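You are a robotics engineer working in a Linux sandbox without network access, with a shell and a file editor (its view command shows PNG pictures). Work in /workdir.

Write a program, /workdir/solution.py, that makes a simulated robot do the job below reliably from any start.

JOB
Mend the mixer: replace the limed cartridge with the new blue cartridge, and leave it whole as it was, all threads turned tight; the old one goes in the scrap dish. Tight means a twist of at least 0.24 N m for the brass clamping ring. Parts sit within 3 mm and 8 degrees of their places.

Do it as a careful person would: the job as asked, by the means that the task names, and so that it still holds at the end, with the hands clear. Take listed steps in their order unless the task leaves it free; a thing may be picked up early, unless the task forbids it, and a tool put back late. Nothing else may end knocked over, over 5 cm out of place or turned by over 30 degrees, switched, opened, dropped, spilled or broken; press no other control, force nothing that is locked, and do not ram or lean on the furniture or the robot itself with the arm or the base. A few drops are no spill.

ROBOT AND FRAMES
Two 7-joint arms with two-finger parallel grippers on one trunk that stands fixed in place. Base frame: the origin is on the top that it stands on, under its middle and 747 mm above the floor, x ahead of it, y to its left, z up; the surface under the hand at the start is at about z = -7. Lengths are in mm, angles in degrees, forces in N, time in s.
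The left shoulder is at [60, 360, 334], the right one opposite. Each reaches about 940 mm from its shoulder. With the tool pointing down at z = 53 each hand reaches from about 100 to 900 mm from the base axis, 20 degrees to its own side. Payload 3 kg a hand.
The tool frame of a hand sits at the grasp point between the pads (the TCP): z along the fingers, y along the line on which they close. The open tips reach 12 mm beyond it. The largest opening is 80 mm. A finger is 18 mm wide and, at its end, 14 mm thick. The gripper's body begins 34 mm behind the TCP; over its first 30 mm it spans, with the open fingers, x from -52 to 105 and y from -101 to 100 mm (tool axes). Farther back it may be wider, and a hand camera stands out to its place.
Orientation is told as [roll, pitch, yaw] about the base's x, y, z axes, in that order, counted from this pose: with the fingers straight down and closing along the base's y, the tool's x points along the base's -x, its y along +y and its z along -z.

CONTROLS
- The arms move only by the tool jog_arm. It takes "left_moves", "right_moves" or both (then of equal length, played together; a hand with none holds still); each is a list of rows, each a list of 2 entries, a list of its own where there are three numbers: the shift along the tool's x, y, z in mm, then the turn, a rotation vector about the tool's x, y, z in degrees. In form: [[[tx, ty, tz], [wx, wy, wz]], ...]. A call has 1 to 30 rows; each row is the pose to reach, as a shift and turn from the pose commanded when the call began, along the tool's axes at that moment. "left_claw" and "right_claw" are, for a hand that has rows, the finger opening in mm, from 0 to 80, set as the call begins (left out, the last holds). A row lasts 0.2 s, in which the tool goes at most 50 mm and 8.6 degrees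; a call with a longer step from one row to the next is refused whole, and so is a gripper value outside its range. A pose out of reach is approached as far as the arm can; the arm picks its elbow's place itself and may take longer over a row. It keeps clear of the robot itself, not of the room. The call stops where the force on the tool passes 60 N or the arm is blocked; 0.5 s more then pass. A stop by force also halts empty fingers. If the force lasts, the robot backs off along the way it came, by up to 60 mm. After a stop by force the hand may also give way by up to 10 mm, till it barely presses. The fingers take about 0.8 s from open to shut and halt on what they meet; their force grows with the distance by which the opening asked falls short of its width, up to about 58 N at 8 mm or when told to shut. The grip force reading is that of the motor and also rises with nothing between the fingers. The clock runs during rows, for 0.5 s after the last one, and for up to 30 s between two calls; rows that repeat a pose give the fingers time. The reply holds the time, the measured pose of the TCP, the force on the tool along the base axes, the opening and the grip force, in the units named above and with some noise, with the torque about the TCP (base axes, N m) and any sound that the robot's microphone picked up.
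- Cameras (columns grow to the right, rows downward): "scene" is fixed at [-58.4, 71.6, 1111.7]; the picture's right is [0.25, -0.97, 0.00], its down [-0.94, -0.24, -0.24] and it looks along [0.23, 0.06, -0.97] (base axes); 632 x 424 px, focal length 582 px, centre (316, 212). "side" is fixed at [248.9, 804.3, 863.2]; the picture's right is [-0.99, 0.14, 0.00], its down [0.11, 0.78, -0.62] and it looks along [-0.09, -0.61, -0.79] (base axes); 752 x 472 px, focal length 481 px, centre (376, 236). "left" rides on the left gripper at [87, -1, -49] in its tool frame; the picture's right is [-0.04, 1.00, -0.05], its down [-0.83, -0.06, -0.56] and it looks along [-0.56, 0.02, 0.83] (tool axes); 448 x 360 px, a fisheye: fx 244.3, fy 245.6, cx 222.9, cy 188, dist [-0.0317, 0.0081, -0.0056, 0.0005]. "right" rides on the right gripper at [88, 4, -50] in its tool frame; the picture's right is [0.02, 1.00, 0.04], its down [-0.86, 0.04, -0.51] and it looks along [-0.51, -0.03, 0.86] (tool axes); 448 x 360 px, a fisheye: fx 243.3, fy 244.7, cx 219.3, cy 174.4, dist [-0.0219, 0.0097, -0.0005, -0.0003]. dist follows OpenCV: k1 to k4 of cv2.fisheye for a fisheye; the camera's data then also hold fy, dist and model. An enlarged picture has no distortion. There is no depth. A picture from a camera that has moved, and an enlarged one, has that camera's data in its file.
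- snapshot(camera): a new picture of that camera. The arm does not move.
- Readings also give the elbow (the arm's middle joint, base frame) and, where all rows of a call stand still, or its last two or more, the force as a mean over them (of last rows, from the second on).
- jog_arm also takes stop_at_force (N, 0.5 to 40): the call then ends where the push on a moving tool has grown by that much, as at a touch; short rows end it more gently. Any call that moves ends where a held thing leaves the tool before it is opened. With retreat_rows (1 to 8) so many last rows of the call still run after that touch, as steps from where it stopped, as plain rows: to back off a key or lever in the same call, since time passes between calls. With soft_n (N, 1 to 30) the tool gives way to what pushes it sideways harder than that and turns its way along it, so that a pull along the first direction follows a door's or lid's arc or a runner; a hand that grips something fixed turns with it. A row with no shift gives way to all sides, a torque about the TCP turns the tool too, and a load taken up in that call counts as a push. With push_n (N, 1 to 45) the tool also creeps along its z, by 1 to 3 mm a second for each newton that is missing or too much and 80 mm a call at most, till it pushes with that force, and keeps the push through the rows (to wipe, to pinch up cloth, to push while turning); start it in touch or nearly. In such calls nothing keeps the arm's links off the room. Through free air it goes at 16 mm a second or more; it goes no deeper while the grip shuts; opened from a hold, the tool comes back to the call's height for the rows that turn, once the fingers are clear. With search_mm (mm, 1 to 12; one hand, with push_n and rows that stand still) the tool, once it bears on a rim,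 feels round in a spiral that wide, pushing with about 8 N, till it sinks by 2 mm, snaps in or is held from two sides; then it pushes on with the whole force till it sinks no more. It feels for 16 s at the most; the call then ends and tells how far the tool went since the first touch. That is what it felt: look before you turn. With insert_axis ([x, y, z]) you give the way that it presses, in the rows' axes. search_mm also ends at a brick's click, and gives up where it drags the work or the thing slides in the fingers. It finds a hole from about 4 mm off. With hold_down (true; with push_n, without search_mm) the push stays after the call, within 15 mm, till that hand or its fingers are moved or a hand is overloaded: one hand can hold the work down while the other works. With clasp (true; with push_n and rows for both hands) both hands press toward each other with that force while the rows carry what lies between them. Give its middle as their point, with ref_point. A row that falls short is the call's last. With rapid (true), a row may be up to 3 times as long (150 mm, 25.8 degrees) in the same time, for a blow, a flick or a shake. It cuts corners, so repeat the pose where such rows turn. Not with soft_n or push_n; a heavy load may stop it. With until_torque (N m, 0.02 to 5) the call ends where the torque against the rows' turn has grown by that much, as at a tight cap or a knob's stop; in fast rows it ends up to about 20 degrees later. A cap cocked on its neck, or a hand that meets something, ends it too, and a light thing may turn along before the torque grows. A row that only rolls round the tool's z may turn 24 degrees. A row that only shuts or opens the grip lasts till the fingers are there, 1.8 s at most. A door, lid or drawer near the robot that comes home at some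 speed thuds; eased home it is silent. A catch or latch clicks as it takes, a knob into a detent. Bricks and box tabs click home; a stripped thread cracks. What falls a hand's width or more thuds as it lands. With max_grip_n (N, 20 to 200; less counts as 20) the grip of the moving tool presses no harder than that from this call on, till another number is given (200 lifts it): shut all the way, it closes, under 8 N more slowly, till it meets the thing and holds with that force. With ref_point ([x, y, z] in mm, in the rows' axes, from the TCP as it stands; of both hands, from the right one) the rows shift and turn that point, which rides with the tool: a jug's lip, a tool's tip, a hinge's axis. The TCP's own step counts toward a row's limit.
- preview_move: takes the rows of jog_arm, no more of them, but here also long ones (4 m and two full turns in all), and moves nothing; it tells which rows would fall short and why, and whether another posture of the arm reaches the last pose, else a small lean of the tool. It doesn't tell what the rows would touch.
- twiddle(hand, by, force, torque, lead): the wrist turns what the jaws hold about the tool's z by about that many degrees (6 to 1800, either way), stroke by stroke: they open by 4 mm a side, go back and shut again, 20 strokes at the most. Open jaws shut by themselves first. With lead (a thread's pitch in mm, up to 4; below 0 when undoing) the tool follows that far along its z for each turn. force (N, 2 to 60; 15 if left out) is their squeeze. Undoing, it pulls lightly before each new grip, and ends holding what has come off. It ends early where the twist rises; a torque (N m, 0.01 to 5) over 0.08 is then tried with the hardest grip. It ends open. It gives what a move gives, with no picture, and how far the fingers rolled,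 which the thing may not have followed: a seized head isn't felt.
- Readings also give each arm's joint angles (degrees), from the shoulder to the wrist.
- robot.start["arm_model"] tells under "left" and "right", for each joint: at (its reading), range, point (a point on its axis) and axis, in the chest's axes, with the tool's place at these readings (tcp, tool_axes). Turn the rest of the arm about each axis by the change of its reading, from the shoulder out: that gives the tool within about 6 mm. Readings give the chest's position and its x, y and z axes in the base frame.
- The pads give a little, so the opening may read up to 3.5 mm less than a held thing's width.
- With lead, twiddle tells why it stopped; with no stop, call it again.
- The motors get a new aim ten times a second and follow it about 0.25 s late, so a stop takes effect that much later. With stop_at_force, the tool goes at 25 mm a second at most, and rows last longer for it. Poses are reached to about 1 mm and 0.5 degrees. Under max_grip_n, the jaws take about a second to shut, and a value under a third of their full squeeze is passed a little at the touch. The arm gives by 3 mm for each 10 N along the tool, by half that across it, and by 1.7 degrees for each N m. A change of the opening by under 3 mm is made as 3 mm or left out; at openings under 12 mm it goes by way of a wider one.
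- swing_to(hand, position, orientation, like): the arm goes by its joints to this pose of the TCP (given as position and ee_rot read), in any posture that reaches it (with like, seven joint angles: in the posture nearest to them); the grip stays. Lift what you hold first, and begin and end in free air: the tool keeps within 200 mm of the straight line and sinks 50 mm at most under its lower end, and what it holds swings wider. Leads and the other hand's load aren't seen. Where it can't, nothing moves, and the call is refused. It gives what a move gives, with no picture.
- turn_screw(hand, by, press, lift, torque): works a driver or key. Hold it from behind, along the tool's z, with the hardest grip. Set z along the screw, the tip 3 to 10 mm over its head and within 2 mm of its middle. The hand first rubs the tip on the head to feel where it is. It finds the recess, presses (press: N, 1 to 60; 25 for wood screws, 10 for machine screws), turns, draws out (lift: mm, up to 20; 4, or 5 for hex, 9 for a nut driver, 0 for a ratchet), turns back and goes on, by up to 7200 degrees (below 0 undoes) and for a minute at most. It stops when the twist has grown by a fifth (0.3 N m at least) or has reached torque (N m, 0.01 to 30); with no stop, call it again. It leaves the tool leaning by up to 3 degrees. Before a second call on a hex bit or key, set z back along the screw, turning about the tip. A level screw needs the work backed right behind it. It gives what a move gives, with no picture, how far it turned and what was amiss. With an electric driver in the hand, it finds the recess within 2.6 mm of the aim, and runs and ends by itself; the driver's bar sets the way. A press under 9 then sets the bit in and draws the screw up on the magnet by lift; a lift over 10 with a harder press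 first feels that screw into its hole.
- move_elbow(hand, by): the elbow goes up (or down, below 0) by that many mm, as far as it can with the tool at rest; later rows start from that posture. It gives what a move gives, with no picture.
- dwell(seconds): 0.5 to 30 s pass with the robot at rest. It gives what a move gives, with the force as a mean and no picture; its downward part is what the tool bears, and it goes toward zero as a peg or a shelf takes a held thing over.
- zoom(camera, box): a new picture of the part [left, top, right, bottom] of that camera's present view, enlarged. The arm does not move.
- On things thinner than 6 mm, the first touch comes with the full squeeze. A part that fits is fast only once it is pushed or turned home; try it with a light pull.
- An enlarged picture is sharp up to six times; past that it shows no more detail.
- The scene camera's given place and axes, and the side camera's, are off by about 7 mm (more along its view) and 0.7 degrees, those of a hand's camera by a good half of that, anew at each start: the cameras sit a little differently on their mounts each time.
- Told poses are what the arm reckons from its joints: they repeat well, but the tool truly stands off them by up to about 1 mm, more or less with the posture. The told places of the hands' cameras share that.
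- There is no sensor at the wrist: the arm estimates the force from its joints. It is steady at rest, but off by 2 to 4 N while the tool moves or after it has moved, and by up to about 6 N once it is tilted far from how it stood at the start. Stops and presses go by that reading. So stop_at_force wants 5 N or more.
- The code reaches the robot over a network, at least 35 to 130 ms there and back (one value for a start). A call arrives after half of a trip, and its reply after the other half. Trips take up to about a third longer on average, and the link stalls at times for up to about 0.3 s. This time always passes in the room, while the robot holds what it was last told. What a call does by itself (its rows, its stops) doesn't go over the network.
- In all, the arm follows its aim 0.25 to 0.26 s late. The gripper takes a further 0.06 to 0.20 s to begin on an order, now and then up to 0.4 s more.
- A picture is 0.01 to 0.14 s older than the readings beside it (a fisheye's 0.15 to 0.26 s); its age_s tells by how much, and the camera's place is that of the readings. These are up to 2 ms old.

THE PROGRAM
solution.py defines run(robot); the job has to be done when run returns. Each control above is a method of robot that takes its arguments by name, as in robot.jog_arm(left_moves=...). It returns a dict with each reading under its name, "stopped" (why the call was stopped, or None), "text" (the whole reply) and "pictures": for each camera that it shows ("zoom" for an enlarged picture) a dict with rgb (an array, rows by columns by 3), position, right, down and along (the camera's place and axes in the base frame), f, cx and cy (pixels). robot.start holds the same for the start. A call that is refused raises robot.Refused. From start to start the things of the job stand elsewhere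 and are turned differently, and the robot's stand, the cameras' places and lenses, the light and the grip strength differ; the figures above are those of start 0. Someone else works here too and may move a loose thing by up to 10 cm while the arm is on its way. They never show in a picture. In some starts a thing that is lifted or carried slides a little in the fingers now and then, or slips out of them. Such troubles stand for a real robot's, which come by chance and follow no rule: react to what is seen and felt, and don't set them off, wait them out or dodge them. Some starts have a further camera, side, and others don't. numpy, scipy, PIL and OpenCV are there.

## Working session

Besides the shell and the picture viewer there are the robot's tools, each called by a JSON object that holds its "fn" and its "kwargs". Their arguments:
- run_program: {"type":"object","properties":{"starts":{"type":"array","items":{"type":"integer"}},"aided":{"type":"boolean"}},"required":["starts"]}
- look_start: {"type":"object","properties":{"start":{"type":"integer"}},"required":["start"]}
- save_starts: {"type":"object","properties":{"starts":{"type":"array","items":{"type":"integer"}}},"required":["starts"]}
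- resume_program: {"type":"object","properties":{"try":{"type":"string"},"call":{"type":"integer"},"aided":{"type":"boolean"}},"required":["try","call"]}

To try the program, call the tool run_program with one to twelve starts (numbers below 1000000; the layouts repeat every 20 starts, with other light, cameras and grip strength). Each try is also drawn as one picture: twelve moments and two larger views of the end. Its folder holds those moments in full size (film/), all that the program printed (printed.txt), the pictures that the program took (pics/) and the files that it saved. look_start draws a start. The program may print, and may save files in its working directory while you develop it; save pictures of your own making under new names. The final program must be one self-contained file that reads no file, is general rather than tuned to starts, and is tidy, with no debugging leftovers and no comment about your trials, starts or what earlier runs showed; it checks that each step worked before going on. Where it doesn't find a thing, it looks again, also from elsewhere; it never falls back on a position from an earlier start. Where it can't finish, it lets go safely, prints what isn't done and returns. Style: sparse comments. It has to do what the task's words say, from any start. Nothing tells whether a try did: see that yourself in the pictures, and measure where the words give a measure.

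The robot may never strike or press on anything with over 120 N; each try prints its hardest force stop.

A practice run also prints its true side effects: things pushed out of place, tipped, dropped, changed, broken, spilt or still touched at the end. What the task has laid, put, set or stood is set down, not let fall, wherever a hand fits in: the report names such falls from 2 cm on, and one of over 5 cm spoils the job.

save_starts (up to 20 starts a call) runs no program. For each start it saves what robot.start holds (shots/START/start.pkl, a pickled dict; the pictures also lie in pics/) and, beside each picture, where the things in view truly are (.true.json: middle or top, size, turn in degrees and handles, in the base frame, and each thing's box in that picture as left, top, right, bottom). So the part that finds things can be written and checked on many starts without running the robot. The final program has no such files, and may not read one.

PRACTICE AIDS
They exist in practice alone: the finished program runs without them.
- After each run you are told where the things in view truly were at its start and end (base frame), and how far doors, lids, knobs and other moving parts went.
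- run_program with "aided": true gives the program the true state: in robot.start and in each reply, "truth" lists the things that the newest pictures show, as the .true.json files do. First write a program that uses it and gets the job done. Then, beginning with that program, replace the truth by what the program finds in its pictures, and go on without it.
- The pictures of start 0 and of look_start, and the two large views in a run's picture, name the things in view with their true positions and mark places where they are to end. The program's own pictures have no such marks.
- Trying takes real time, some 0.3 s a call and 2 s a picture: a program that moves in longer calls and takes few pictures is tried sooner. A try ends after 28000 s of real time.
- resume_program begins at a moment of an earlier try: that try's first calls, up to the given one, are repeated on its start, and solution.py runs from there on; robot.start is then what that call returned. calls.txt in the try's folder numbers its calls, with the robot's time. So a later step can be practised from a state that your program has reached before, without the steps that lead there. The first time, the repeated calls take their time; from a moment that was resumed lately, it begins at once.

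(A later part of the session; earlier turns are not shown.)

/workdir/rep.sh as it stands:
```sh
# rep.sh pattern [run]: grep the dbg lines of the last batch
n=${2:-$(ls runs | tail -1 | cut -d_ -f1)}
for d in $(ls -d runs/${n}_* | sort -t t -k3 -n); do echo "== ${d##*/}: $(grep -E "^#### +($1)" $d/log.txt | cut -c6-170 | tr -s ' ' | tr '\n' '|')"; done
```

{"fn": "run_program", "kwargs": {"starts": [159,162,163,164,165,166,167,168], "aided": true}}

```text
start 159: the program ran to its end; ended at 619 s after 414 calls; force stops 0; side effects: none; picture: runs/073_start159/film.png
truly, at the start (base frame, mm): blue cartridge middle [153.0, 62.0, 32.0], turned -121.0 degrees; chrome shroud middle [310.0, 47.0, 116.0], turned -83.0 degrees; mixer lever middle [275.0, 43.0, 151.0], turned -83.0 degrees; scrap dish top [412.0, -185.0, -3.0], turned -77.0 degrees; basin mixer leaflet middle [556.0, 479.0, 135.0], turned -83.0 degrees; red scrap dish middle [412.0, -185.0, 4.0], turned -77.0 degrees
truly, at the end (base frame, mm): chrome shroud middle [310.0, 47.0, 116.0], turned -83.0 degrees; mixer lever middle [275.0, 43.0, 151.0], turned -83.0 degrees; limed cartridge middle [410.0, -185.0, 36.0], turned -120.0 degrees; scrap dish top [412.0, -185.0, -3.0], turned -77.0 degrees
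The mixer is mended, and the limed cartridge is in the scrap dish.
DONE
calls 414 time 618.9

start 162: the program ran to its end; ended at 649 s after 451 calls; force stops 0; side effects: none; picture: runs/073_start162/film.png
truly, at the start (base frame, mm): blue cartridge middle [105.0, 138.0, 28.0], turned -75.0 degrees; chrome shroud middle [265.0, 206.0, 111.0], turned -82.0 degrees; mixer lever middle [232.0, 201.0, 145.0], turned -82.0 degrees; scrap dish top [211.0, -18.0, -6.0], turned -132.0 degrees; basin mixer leaflet middle [512.0, 592.0, 114.0], turned -67.0 degrees
truly, at the end (base frame, mm): blue cartridge middle [264.0, 206.0, 112.0], turned -83.0 degrees; chrome shroud middle [265.0, 206.0, 111.0], turned -82.0 degrees; mixer lever middle [232.0, 201.0, 145.0], turned -82.0 degrees; limed cartridge middle [210.0, -18.0, 32.0], turned -86.0 degrees; scrap dish top [211.0, -18.0, -6.0], turned -132.0 degrees
The mixer is mended, and the limed cartridge is in the scrap dish.
DONE
calls 451 time 649.5

start 163: the program ran to its end; ended at 635 s after 411 calls; force stops 0; side effects: none; picture: runs/073_start163/film.png
truly, at the start (base frame, mm): blue cartridge middle [342.0, 18.0, 32.0], turned -160.0 degrees; chrome shroud middle [302.0, 124.0, 106.0], turned -93.0 degrees; mixer lever middle [272.0, 126.0, 136.0], turned -93.0 degrees; scrap dish top [208.0, -175.0, 2.0], turned -99.0 degrees; basin mixer leaflet middle [605.0, 281.0, 127.0], turned -113.0 degrees
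truly, at the end (base frame, mm): blue cartridge middle [301.0, 125.0, 106.0], turned -92.0 degrees; chrome shroud middle [302.0, 124.0, 106.0], turned -93.0 degrees; mixer lever middle [272.0, 126.0, 136.0], turned -93.0 degrees; limed cartridge middle [210.0, -176.0, 36.0], turned 92.0 degrees; scrap dish top [208.0, -175.0, 2.0], turned -99.0 degrees
The mixer is mended, and the limed cartridge is in the scrap dish.
DONE
calls 411 time 635.1

start 164: the program ran to its end; ended at 580 s after 388 calls; force stops 0; side effects: none; picture: runs/073_start164/film.png
truly, at the start (base frame, mm): blue cartridge middle [244.0, 48.0, 34.0], turned 164.0 degrees; chrome shroud middle [304.0, 216.0, 115.0], turned -87.0 degrees; mixer lever middle [271.0, 214.0, 148.0], turned -87.0 degrees; scrap dish top [257.0, -73.0, 0.0], turned -105.0 degrees; basin mixer leaflet middle [621.0, 606.0, 128.0], turned -103.0 degrees
truly, at the end (base frame, mm): blue cartridge middle [303.0, 216.0, 115.0], turned -83.0 degrees; chrome shroud middle [304.0, 216.0, 115.0], turned -87.0 degrees; mixer lever middle [271.0, 214.0, 148.0], turned -87.0 degrees; limed cartridge middle [257.0, -74.0, 38.0], turned -89.0 degrees; scrap dish top [257.0, -73.0, 0.0], turned -105.0 degrees
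The mixer is mended, and the limed cartridge is in the scrap dish.
DONE
calls 388 time 580.0

start 165: the program ran to its end; ended at 621 s after 413 calls; force stops 0; side effects: none; picture: runs/073_start165/film.png
truly, at the start (base frame, mm): blue cartridge middle [207.0, -163.0, 37.0], turned 34.0 degrees; chrome shroud middle [259.0, 57.0, 116.0], turned -77.0 degrees; mixer lever middle [228.0, 50.0, 148.0], turned -77.0 degrees; scrap dish top [406.0, 95.0, 4.0], turned -162.0 degrees; red scrap dish middle [406.0, 95.0, 11.0], turned -162.0 degrees; basin mixer leaflet middle [476.0, 522.0, 131.0], turned -86.0 degrees
truly, at the end (base frame, mm): blue cartridge middle [257.0, 57.0, 116.0], turned -77.0 degrees; chrome shroud middle [259.0, 57.0, 116.0], turned -77.0 degrees; mixer lever middle [228.0, 50.0, 148.0], turned -78.0 degrees; limed cartridge middle [407.0, 97.0, 40.0], turned -57.0 degrees; scrap dish top [406.0, 95.0, 4.0], turned -162.0 degrees
The mixer is mended, and the limed cartridge is in the scrap dish.
DONE
calls 413 time 621.4

start 166: the program ran to its end; ended at 552 s after 376 calls; force stops 0; side effects: none; picture: runs/073_start166/film.png
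truly, at the start (base frame, mm): blue cartridge middle [162.0, 38.0, 26.0], turned 75.0 degrees; chrome shroud middle [305.0, 139.0, 101.0], turned -95.0 degrees; mixer lever middle [274.0, 141.0, 131.0], turned -95.0 degrees; scrap dish top [238.0, -96.0, -4.0], turned -120.0 degrees; basin mixer leaflet middle [660.0, 383.0, 121.0], turned -98.0 degrees
truly, at the end (base frame, mm): blue cartridge middle [303.0, 139.0, 101.0], turned -95.0 degrees; chrome shroud middle [305.0, 139.0, 101.0], turned -95.0 degrees; mixer lever middle [274.0, 142.0, 131.0], turned -95.0 degrees; limed cartridge middle [237.0, -96.0, 30.0], turned -89.0 degrees; scrap dish top [239.0, -96.0, -4.0], turned -120.0 degrees
The mixer is mended, and the limed cartridge is in the scrap dish.
DONE
calls 376 time 552.4

start 167: the program ran to its end; ended at 623 s after 413 calls; force stops 0; side effects: none; picture: runs/073_start167/film.png
truly, at the start (base frame, mm): blue cartridge middle [142.0, 140.0, 26.0], turned -151.0 degrees; chrome shroud middle [222.0, 204.0, 104.0], turned -76.0 degrees; mixer lever middle [192.0, 196.0, 136.0], turned -76.0 degrees; scrap dish top [171.0, -70.0, -6.0], turned -42.0 degrees; basin mixer leaflet middle [440.0, 552.0, 123.0], turned -91.0 degrees
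truly, at the end (base frame, mm): blue cartridge middle [221.0, 203.0, 104.0], turned -77.0 degrees; chrome shroud middle [222.0, 204.0, 104.0], turned -76.0 degrees; mixer lever middle [191.0, 196.0, 136.0], turned -76.0 degrees; limed cartridge middle [170.0, -71.0, 30.0], turned -89.0 degrees; scrap dish top [171.0, -70.0, -6.0], turned -42.0 degrees
The mixer is mended, and the limed cartridge is in the scrap dish.
DONE
calls 413 time 622.8

start 168: the program ran to its end; ended at 656 s after 455 calls; force stops 0; side effects: none; picture: runs/073_start168/film.png
truly, at the start (base frame, mm): blue cartridge middle [389.0, -23.0, 33.0], turned 83.0 degrees; chrome shroud middle [323.0, 91.0, 119.0], turned -95.0 degrees; mixer lever middle [288.0, 94.0, 154.0], turned -95.0 degrees; scrap dish top [215.0, -73.0, -3.0], turned -43.0 degrees; basin mixer leaflet middle [632.0, 339.0, 121.0], turned -104.0 degrees
truly, at the end (base frame, mm): blue cartridge middle [322.0, 91.0, 120.0], turned -97.0 degrees; chrome shroud middle [323.0, 91.0, 119.0], turned -94.0 degrees; mixer lever middle [288.0, 94.0, 154.0], turned -94.0 degrees; limed cartridge middle [214.0, -74.0, 37.0], turned -89.0 degrees; scrap dish top [215.0, -73.0, -3.0], turned -43.0 degrees
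! step: the ring has moved
The mixer is mended, and the limed cartridge is in the scrap dish.
DONE
calls 455 time 656.0
```

```bash
cd /workdir && cat ev.py | head -50; sh rep.sh 'slip|fell|dropped|lost|!|ring tight|twist|torque' 073 | cut -c1-600; cat runs/073_start168/printed.txt | tail -20
```

```text
import sys,re
# ev.py RUN [part-prefix] [n]: events of the drop cycles that failed (or of the named part)
d=sys.argv[1]; who=sys.argv[2] if len(sys.argv)>2 else ''; n=int(sys.argv[3]) if len(sys.argv)>3 else 8
T={}; out=[]; pv=0; print('==',d); call=0
for i,l in enumerate(open('runs/%s/log.txt'%d),1):
    l=l.rstrip()
    m=re.match(r'\s+T (.*?) (\[.*?\]) y(\S+) t(\S+)',l)
    if m: T[m[1]]='%s y%s t%s'%(m[2].replace('.0','').replace(', ',' '),m[3].replace('.0',''),m[4])
    if 'fall short' in l: pv+=1
    if re.match(r'\d',l): call=l.split()[0]
    if l.startswith('####') and not re.match(r'#### +(cap|hold|tq|still|dish|lug|touch|press|undone|loose|set -?[0-2]\.)',l):
        s=re.sub(r' +',' ',l[5:]).replace(' cartridge','').replace('the ','').replace('[ ','[').replace(' ]',']').replace('-0. ','0 ').replace('. ',' ').replace('.]',']').strip()
        if 'was dropped' in s: continue
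        if s.startswith('!') and ':' in s: s='!'+s.split(':',1)[1]
        if s.startswith('locate'):
            s=re.sub(r'\[[^\[]*\] (\S+)$',r'\1',s)+' T '+' '.join(v for k,v in T.items() if s.split()[1] in k)
        s=re.sub(r'(\d\d)\.\d',r'\1',s)
        if s.startswith('DROP') and not any('DROP' in o or '!' in o for o in out): out=[]
        out.append('%d/%s %s'%(i,call,s[:135])+(' (%d sh)'%pv if pv>5 else '')); pv=0
        if s.startswith(('OK','FAIL','DONE','TROUBLE')):
            if (who and any(who in o for o in out)) or (not who and s.startswith(('FAIL','TROUBLE'))): print('\n'.join(out[:n])); print('   ...',len(out),out[-1])
            out=[]
== 073_start159: 
== 073_start162: 
== 073_start163: 
== 073_start164: 
== 073_start165: 
== 073_start166: 
== 073_start167: 
== 073_start168: ! step: the ring has moved|
! step: the ring has moved
The mixer is mended, and the limed cartridge is in the scrap dish.
DONE
calls 455 time 656.0
```

```bash
cd /workdir && python3 final.py && wc -l solution.py && sed -n 1,420p solution.py
```

```text
1650 lines; longest 120 ; over 120: 0
1650 solution.py
"""Replace the cartridge of a basin mixer. Lengths are in mm, angles in degrees, forces in N."""
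import time
from collections import namedtuple
from contextlib import suppress
from dataclasses import dataclass
from itertools import chain, cycle, product

import cv2
import numpy as np
from scipy.optimize import least_squares
from scipy.spatial.distance import cdist
from scipy.spatial.transform import Rotation

UP = np.array([0.0, 0.0, 1.0])
FINGERS_DOWN = np.diag([-1.0, 1.0, -1.0])
WRIST, PALM, TIPS = 207.0, 34.0, 12.0
HAND_BOXES = np.array([((-22, -102, -150), (22, 102, -PALM)), ((-45, -45, -200), (45, 45, -108)),
                       ((-53, -18, -85), (0, 18, -45)), ((0, -15, -100), (80, 15, -70)),
                       ((73, -25, -88), (109, 25, -49))])
HAND_CORNERS = np.array([(x, side * y, z) for side in (1, -1) for x, y, z in
                         ((-52, 20, -47), (-18, 101, -36), (18, 101, -36), (94, 25, -48), (108, 25, -70))])


class Trouble(Exception):
    """A step did not work."""


class OutOfReach(Trouble):
    """The arm fell short of a pose."""


def wrap(angle):
    return (angle + 180.0) % 360.0 - 180.0


def length(v):
    return np.linalg.norm(v, axis=-1)


def unit(v):
    return v / (length(v)[..., None] + 1e-12)


def heading(v):
    return np.degrees(np.arctan2(v[1], v[0]))


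def toward(angle):
    return np.array([np.cos(np.radians(angle)), np.sin(np.radians(angle)), 0.0])


def at_height(p, z):
    return np.array([p[0], p[1], z], float)


def turn(rotvec):
    return Rotation.from_rotvec(rotvec, degrees=True).as_matrix()


def rotvec_of(R):
    return Rotation.from_matrix(R).as_rotvec(degrees=True)


def swing(a, b):
    """The shortest rotation vector that takes direction a to direction b."""
    axis = np.cross(a, b)
    return unit(axis + [1e-9, 0, 0]) * np.degrees(np.arctan2(length(axis), a @ b))


def down(yaw, pitch=0.0, roll=0.0):
    """Tool axes; a positive pitch leans the hand away from its camera's side."""
    return Rotation.from_euler('xyz', [roll, pitch, yaw], degrees=True).as_matrix() @ FINGERS_DOWN


def grid(centre, half, step):
    """Level square of points; x grows with the column, y with the row."""
    ticks = np.arange(-round(half / step), round(half / step) + 1) * step
    x, y = np.meshgrid(ticks, ticks)
    return np.stack([x, y, 0 * x], -1) + np.asarray(centre, float)


class View:
    """A picture with its camera."""

    def __init__(self, picture):
        self.lens = picture
        self.rgb = picture['rgb']
        self.eye = np.array(picture['position'], float)
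        self.axes = np.array([picture['right'], picture['down'], picture['along']], float).T
        self.tool = None
        self.opening = None

    def mounted(self, mount):
        p, R = self.tool
        self.eye, self.axes = p + R @ mount[0], R @ mount[1]
        return self

    def project(self, points):
        lens = self.lens
        local = (np.asarray(points, float) - self.eye) @ self.axes
        xy, z = local[..., :2], local[..., 2]
        if lens.get('model') == 'fisheye':
            radius = length(xy) + 1e-9
            t = np.arctan2(radius, np.maximum(z, 1e-3))
            gain = t * np.polyval([*lens['dist'][::-1], 1.0], t * t) / radius
        else:
            gain = 1.0 / np.maximum(z, 1e-3)
        return xy * gain[..., None] * [lens['f'], lens.get('fy', lens['f'])] + [lens['cx'], lens['cy']]

    def inside(self, uv):
        rows, columns = self.rgb.shape[:2]
        return (uv > 1).all(-1) & (uv < [columns - 2, rows - 2]).all(-1)

    def behind_hand(self, points):
        if self.tool is None:
            return np.zeros(points.shape[:-1], bool)
        p, R = self.tool
        eye, local = (self.eye - p) @ R, (points - p) @ R
        hidden = False
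        for x in (32.0, 10.0, 0.0, -10.0):
            crossing = eye + (local - eye) * (eye[0] - x) / np.maximum(eye[0] - local[..., :1], 1e-3)
            out, z = np.abs(crossing[..., 1]) - self.opening / 2, crossing[..., 2]
            finger = (x < 20) & (z < TIPS + 1) & (out > -0.3) & (out < 20 - z / 2)
            hidden = hidden | (local[..., 0] < x) & (finger | (z < -PALM))
        return hidden

    def sample(self, points, image=None):
        """Picture values at a 2-D array of points, and which of these are in the picture."""
        uv = self.project(points).astype(np.float32)
        image = self.rgb.astype(np.float32) if image is None else image
        return cv2.remap(image, uv, None, cv2.INTER_LINEAR, borderMode=cv2.BORDER_REPLICATE), self.inside(uv)

    def pixels_per_mm(self, point):
        a, b = self.project([point, point + self.axes[:, 0]])
        return float(length(a - b))

    def smoothed(self, point, mm):
        sigma = np.clip(mm * self.pixels_per_mm(point), 0.6, 12.0)
        return cv2.GaussianBlur(self.rgb.astype(np.float32), (0, 0), sigma)


class Arm:
    SETTLING = 0.4

    def __init__(self, robot, hand):
        self.robot, self.hand = robot, hand
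        self.side = 1 if hand == 'left' else -1
        self.shoulder = at_height(robot.start['arm_model'][hand]['point'][0], 0.0)
        self.heard = ''
        self.read(robot.start)
        self.aim = self.p, self.R
        self.lens = robot.start['pictures'][hand]
        told = View(self.lens)
        self.told_mount = self.mount = (self.R.T @ (told.eye - self.p), self.R.T @ told.axes)

    def read(self, reply):
        self.p = np.array(reply[self.hand + '_position'], float)
        roll, pitch, yaw = reply[self.hand + '_ee_rot']
        self.R = down(yaw, pitch, roll)
        self.force = np.array(reply[self.hand + '_force'], float)
        self.width = reply[self.hand + '_grip_width']
        self.torque = reply[self.hand + '_wrist_torque'][2]
        self.elbow = np.array(reply[self.hand + '_elbow'], float)
        self.stopped = reply['stopped']
        self.heard += str(reply.get('heard', ''))

    def grips(self, width):
        return -4.5 < self.width - width < 3 and self.width > 2

    def rows(self, poses):
        (p0, R0), rows, last = self.aim, [], np.zeros(3)
        for p, R in poses:
            short = rotvec_of(R0.T @ R)
            long = short - 360 * unit(short)
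            last = long if length(long - last) < length(short - last) else short
            rows.append([(R0.T @ (p - p0)).tolist(), last.tolist()])
        return {self.hand + '_moves': rows}

    def follow(self, poses, claw=None, **options):
        """Passes through the poses; False if the arm was stopped on the way."""
        if claw is not None:
            options[self.hand + '_claw'] = float(np.clip(claw, 0, 80))
        for first in range(0, len(poses), 30):
            chunk = poses[first:first + 30]
            self.read(self.robot.jog_arm(**self.rows(chunk), **options))
            self.aim = (self.p, self.R) if self.stopped or 'push_n' in options else chunk[-1]
            if self.stopped:
                return False
        return True

    def wait(self, rows=1, claw=None, **options):
        self.follow([self.aim] * rows, claw, **options)

    def shift(self, by, step=25.0, claw=None, **options):
        (p, R), count = self.aim, max(1, int(np.ceil(length(by) / step)))
        return self.follow([(p + by * k / count, R) for k in range(1, count + 1)], claw, **options)

    def rock(self, p, R, sway):
        self.follow([(p + side * sway * R[:, 1], R) for side in ((0, 1, 1, 0, -1, -1, 0) if sway else (0,))])

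    def twist(self, angle, rise=0.0, step=20.0, **options):
        """Turns clockwise about the upright through the TCP."""
        (p, R), count = self.aim, max(1, int(np.ceil(abs(angle) / step)))
        shares = np.arange(1, count + 1) / count
        return self.follow([(p + rise * k * UP, turn(-angle * k * UP) @ R) for k in shares], **options)

    def polar(self, p, R):
        """A pose as bearing and distance from the shoulder, height, wrist angle from mid-range, and lean."""
        lean = swing(-UP, R[:, 2])
        yaw = heading(-(turn(-lean) @ R)[:, 0])
        out = p - self.shoulder
        return np.array([heading(out), length(out[:2]), p[2], wrap(yaw - self.mid_yaw(p)), *lean[:2]])

    def pose_of(self, polar):
        p = self.shoulder + polar[1] * toward(polar[0]) + polar[2] * UP
        return p, turn([*polar[4:], 0.0]) @ down(polar[3] + self.mid_yaw(p))

    def mid_yaw(self, p):
        return heading(p - self.shoulder) - 45.0 * self.side

    def route(self, p, R, over=None, step=40.0, start=None):
        """Poses round the shoulder that keep the wrist in range, by way of the height over."""
        corners = [self.polar(*(start or self.aim)), self.polar(p, R)]
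        if over is not None:
            raised = [np.r_[c[:2], max(c[2], over), c[3:]] for c in corners]
            corners = [corners[0], *raised, corners[1]]
        poses = []
        for a, b in zip(corners, corners[1:]):
            d = b - a
            way = length([np.radians(d[0]) * max(a[1], b[1]), d[1], d[2]])
            angle = length([d[0] + d[3], 1.3 * d[4], 1.3 * d[5]])
            count = int(np.ceil(max(way / step, angle / 7.5)))
            poses += [self.pose_of(a + d * k / count) for k in range(1, count + 1)]
        return poses + [(p, R)]

    def reaches(self, *stops, over=220):
        if any(abs(self.polar(*stop)[3]) > 148 for stop in stops):
            return False
        legs = [self.route(*stop, over, start=start) for start, stop in zip((self.aim, *stops), stops)]
        poses = [pose for leg in legs for pose in leg[::-int(np.ceil(len(leg) / 15))][::-1]]
        try:
            return 'fall short' not in self.robot.preview_move(**self.rows(poses))['text']
        except self.robot.Refused:
            return False

    def touches(self, p, R, force, step):
        """Moves on till something stops the hand twice in the same place."""
        for k in range(5):
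            before = self.p
            if self.follow(self.route(p, R, step=step), stop_at_force=force):
                return False
            if k and length(self.p - before) < 0.8 or 'left the tool' in self.stopped:
                break
            step = min(step, 2.0)
        return True

    def miss(self, p, R):
        return max(length(p - self.p), length(rotvec_of(self.R.T @ R)))

    def go(self, p, R=None, over=None, claw=None, step=40.0, within=3.0):
        """A move through free air."""
        R = self.aim[1] if R is None else R
        for _ in range(3):
            if not self.follow(self.route(p, R, over, step), claw):
                raise Trouble(f'the {self.hand} hand was {self.stopped}')
            if self.miss(p, R) < 3:
                break
            self.aim, over = (self.p, self.R), None
        else:
            raise OutOfReach(f'the {self.hand} hand cannot get to {np.round(p)}')
        for _ in range(4):
            if self.miss(p, R) < within:
                break
            self.follow([(p + 0.5 * (p - self.p), turn(0.5 * rotvec_of(R @ self.R.T)) @ R)])
            self.aim = p, R

    def relax(self):
        """Brings the elbow upright again if it has wandered to one side."""
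        out = unit((self.p - WRIST * self.R[:, 2] - self.shoulder) * [1, 1, 0])
        if abs(np.cross(out, self.elbow - self.shoulder)[2]) > 70:
            self.shift(max(0, 360 - self.p[2]) * UP, 35)
            with suppress(self.robot.Refused):
                self.read(self.robot.swing_to(hand=self.hand, position=[380, 100 * self.side, 380],
                                              orientation=[0, 0, -84 * self.side],
                                              like=[-39 * self.side, -25, 0, 137, 0, 70, 45 * self.side]))
            self.aim = self.p, self.R

    def view_of(self, picture):
        view = View(picture)
        R = view.axes @ self.told_mount[1].T
        view.tool, view.opening = (view.eye - R @ self.told_mount[0], R), self.width
        return view.mounted(self.mount)

    def snapshot(self):
        time.sleep(self.SETTLING)
        return self.view_of(self.robot.snapshot(camera=self.hand)['pictures'][self.hand])

    def look(self, point, size):
        time.sleep(self.SETTLING)
        camera = View(self.lens)
        camera.tool = self.p, self.R
        return self.view_of(enlarge(self.robot, self.hand, camera.mounted(self.mount), point, size))


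def enlarge(robot, name, camera, point, size):
    """An enlarged picture, about size mm wide, round a point."""
    rows, columns = camera.rgb.shape[:2]
    half = np.clip(camera.lens['f'] * np.arctan(size / 2 / length(point - camera.eye)), 16, rows / 2)
    u, v = np.clip(camera.project(point), half, [columns - half, rows - half])
    box = [float(edge) for edge in (u - half, v - half, u + half, v + half)]
    return robot.zoom(camera=name, box=box)['pictures']['zoom']


# The red and the blue mark on the lever's cap: distance from the axis, half width, half length.
MARK = (3.62, 2.64, 4.2)


def mark_shapes(offsets, handle, scale, soft):
    across, along = offsets @ toward(handle - 90) / scale, offsets @ toward(handle) / scale

    def band(t, half):
        return 0.5 - 0.5 * np.tanh((np.abs(t) - half) / soft)

    return [band(across - sign * MARK[0], MARK[1]) * band(along, MARK[2]) for sign in (1, -1)]


def warmth(rgb):
    return (rgb[..., 0] - rgb[..., 2]) / (rgb.sum(-1) + 40.0)


def find_marks(view, centre, half, scale=1.0):
    """Best match of the cap's marks at the height of centre: score, place, the handle's heading."""
    points = grid(centre, half + 11, 1.0)
    rgb, seen = view.sample(points, view.smoothed(centre, 0.4))
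    image = (warmth(rgb) * seen).astype(np.float32)
    spread = np.sqrt(np.maximum(cv2.blur(image ** 2, (23, 23)) - cv2.blur(image, (23, 23)) ** 2, 0) + 0.012 ** 2)
    best = (0.0, centre, 0.0)
    for handle in range(0, 360, 15):
        red, blue = mark_shapes(grid(np.zeros(3), 11, 1.0), handle, scale, 1.0)
        pattern = ((red - blue) / (red - blue).std() / red.size).astype(np.float32)
        match = (cv2.filter2D(image, -1, pattern) / spread)[11:-11, 11:-11]
        row, column = np.unravel_index(match.argmax(), match.shape)
        if match[row, column] > best[0]:
            best = (float(match[row, column]), points[row + 11, column + 11], float(handle))
    return best


def fit_marks(view, centre, handle, scale):
    """Middles of the red and the blue mark, at the height of centre."""
    points = grid(centre, 11, 0.25)
    rgb = view.sample(points, view.smoothed(centre, 0.25))[0]
    tint = (rgb[..., 0] - rgb[..., 2]).ravel()
    offsets = (points - centre).reshape(-1, 3)

    def misfit(x):
        red, blue = mark_shapes(offsets - [x[0], x[1], 0], x[2], x[3], 0.5)
        basis = np.column_stack([red, blue, np.ones_like(red), offsets[:, :2]])
        return basis @ np.linalg.lstsq(basis, tint, rcond=None)[0] - tint

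    x = least_squares(misfit, [0, 0, handle, scale], x_scale=[1, 1, 10, 0.1], max_nfev=25).x
    across = MARK[0] * x[3] * toward(x[2] - 90)
    return centre + [x[0], x[1], 0] + np.array([across, -across])


def solve_mount(told, sightings, cap, handle, height_error=20.0):
    """Adjust the camera's mount to views of the marks: mount, cap, handle, scale, and each view's misfit."""
    def mount_of(x):
        return told[0] + x[:3], turn(x[3:6]) @ told[1]

    def misfit(x):
        across = MARK[0] * x[10] * toward(x[9] - 90)
        marks = x[6:9] + np.array([across, -across])
        errors = [(view.mounted(mount_of(x)).project(marks) - uv) / view.pixels_per_mm(cap) for view, uv in sightings]
        return np.r_[np.ravel(errors) / 0.2, x[:3] / 4.0, x[3:6] / 0.4, (x[6:9] - cap) / [20, 20, height_error]]

    fit = least_squares(misfit, np.r_[np.zeros(6), cap, handle, 1.0])
    errors = 0.2 * np.abs(fit.fun[:-9]).reshape(-1, 4).max(1)
    return mount_of(fit.x), fit.x[6:9], fit.x[9], fit.x[10], errors


Fit = namedtuple('Fit', 'foot axes support')


class Shape:
    """A turned part. Its outer profile, its bore and the circles that show as edges are (radius, height) from
    the foot up; straight edges are (x, y, z) of both ends and the radius of their rounding."""

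    def __init__(self, profile, bore, rims, lines=()):
        self.profile, self.bore, self.rims, self.lines = (np.array(a, float) for a in (profile, bore, rims, lines))
        self.radius, self.height = self.profile.max(0)

    def scaled(self, scale):
        return Shape(*(a * scale for a in (self.profile, self.bore, self.rims, self.lines)))

    def plain(self):
        return Shape(self.profile, self.bore, self.rims)

    def lowest(self, axes):
        """Height of the lowest point over the foot."""
        return (self.profile @ [-length(axes[:2, 2]), axes[2, 2]]).min()

    def surface(self, foot, axes):
        local = [r * toward(a) + h * UP for r, h in self.profile for a in range(0, 360, 30)]
        local += [point for line in self.lines[:3] for point in spaced(line[:3], line[3:6])[::3]]
        return foot + np.array(local) @ axes.T

    def turned_edges(self, eye_r, eye_h):
        """Points and normals of the rims and of the silhouette, for an eye in the x-z plane."""
        def circle(r, h, faces=None):
            angle = np.linspace(0, 2 * np.pi, int(14 + 1.6 * r), endpoint=False)
            if faces is not None:
                facing = [out * (eye_r * np.cos(angle) - r) + up * (eye_h - h) for up, out in faces]
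                angle = angle[facing[0] * facing[1] < 0]
            radial = np.column_stack([np.cos(angle), np.sin(angle), 0 * angle])
            points = r * radial + h * UP
            return points, unit(np.cross(np.cross(UP, radial), [eye_r, 0, eye_h] - points))

        slopes = unit(np.diff(self.profile, axis=0)) * [-1, 1]
        for r, h in self.rims:
            yield circle(r, h)
```

```bash
cd /workdir && grep -n '^####' runs/073_start168/log.txt | grep -n -B14 -A22 'ring has moved' | cut -c1-170; grep -n 'T clamp\|T .*ring' runs/073_start168/log.txt | awk 'NR%4==0' | cut -c1-120 | tail -30
```

```text
25-222:#### locate limed cartridge [215.4 -74.8  -2.7] [0. 0. 1.] [-0.2 -0.4  0.8] 0.49
26-224:#### dish [215.3 -74.2  10.6] [-0.8  0.8 18. ]
27-237:#### locate blue cartridge [386.8 -23.4  -6.4] [0. 0. 1.] [2.8 3.6 0.9] 0.54
28-238:#### lug 84.0 0.46
29-241:#### plan blue cartridge 6 slants [0, 0] tilt 0 [324.  91. 143.] [ 0.  0. 63.]
30-244:####   still blue cartridge [ 0.5 -0.2 -0.2] 0.59
31-252:####   hold 13 [-0.9  0.2  0.9] [-0.2  0.1  0. ] 0.71 0.3
32-259:####   hold 13 [-1.   0.1  0.5] [-0.1 -0.2  0. ] 0.64 0.3
33-265:####   on blue cartridge 0.6  [0.6 0.6 0.6]
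34-276:####   touch  [ 1.3 -0.1 -1.2] [0.1 0.4 0.3]
35-277:####   press  [ 1.3 -0.1 -1.2] [0.1 0.4 0.3]
36-289:#### locate ring [ 334.3 -154.6   -6.5] [0. 0. 1.] [-0.4  0.4  1.6] 0.58
37-292:#### plan ring 0 slants [0, 0] tilt 0 [324.  91. 127.] [ 0.  0. 19.]
38-297:####   still ring [-0.8 -0.3  0. ] 0.08
39:298:#### ! step: the ring has moved
40-311:#### locate ring [ 305.3 -171.6   22.3] [-0.2 -1.  -0. ] [-28.9 -17.   28.9] 0.17
41-328:#### locate ring [ 259.  -198.1   -6.4] [0. 0. 1.] [-75.3 -43.5   0.1] 0.56
42-341:#### plan ring 9 slants [25, 25] tilt 0 [410. -50.  14.] [ 0.  0. 21.]
43-344:####   still ring [-0.7  0.  -0.3] 0.6
44-353:####   hold 22 [-0.3  0.1 -0.8] [-0.  -0.1  0.1] 0.65 0.8
45-359:####   hold 22 [ 0.3 -0.1 -0.8] [ 0.   0.2 -0.6] 0.6 0.5
46-365:####   set 0.8
47-378:#### locate ring [409.4 -50.3  -6.8] [0. 0. 1.] [-0.4 -0.1 -0.3] 0.56
48-381:#### plan ring 0 slants [0, 0] tilt 0 [324.  91. 127.] [ 0.  0. 19.]
49-384:####   still ring [ 0.2  0.2 -0.4] 0.67
50-392:####   hold 22 [-0.2 -0.6  0.4] [-0.2  0.3  0. ] 0.7 0.4
51-403:####   hold 22 [-0.5 -0.2  4.1] [-0.   0.8  0. ] 0.63 2.6
52-418:####   on ring 4.9  [-0.5  0.   4.9]
53-422:####   tq 185 [-0.13] -0.11
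54-429:####   tq 185 [-0.15] -0.12
55-436:####   tq 185 [-0.16] -0.07
56-443:####   tq 185 [-0.11] -0.12
57-451:####   tq 185 [-0.02] 0.0
58-486:####   tq 126 [-0.2, -0.08, 0.16, 0.13, 0.15, 0.15, 0.1, 0.42, 0.54, 0.51, 0.48, 0.47, 0.44, 0.45, 0.48, 0.4, 0.43, 0.45, 0.41, 0.43, 0.27, 0.26, 0.3, 0.29, 0.31, 
59-487:####   tight 5
60-498:#### locate shroud [519.7 -20.3  -6.3] [0. 0. 1.] [-0.1 -0.3  0.5] 0.52
61-501:#### plan shroud 0 slants [0, 0] tilt 0 [324.  91. 127.] [ 0.  0. 21.]
166:        T brass clamping ring [334.0, -154.0, 10.0] y-153.0 t1 z[3.0, 18.0]
296:        T brass clamping ring [259.0, -198.0, 0.0] y-155.0 t0 z[-7.0, 7.0]
358:        T brass clamping ring [409.0, -50.0, 30.0] y145.0 t0 z[22.0, 37.0]
391:        T brass clamping ring [408.0, -50.0, 20.0] y145.0 t0 z[13.0, 27.0]
402:        T brass clamping ring [323.0, 91.0, 179.0] y-138.0 t0 z[171.0, 186.0]
411:        T brass clamping ring [324.0, 91.0, 183.0] y-138.0 t0 z[176.0, 190.0]
427:        T brass clamping ring [323.0, 91.0, 119.0] y-139.0 t0 z[112.0, 126.0]
456:        T brass clamping ring [323.0, 91.0, 116.0] y-58.0 t0 z[109.0, 123.0]
```

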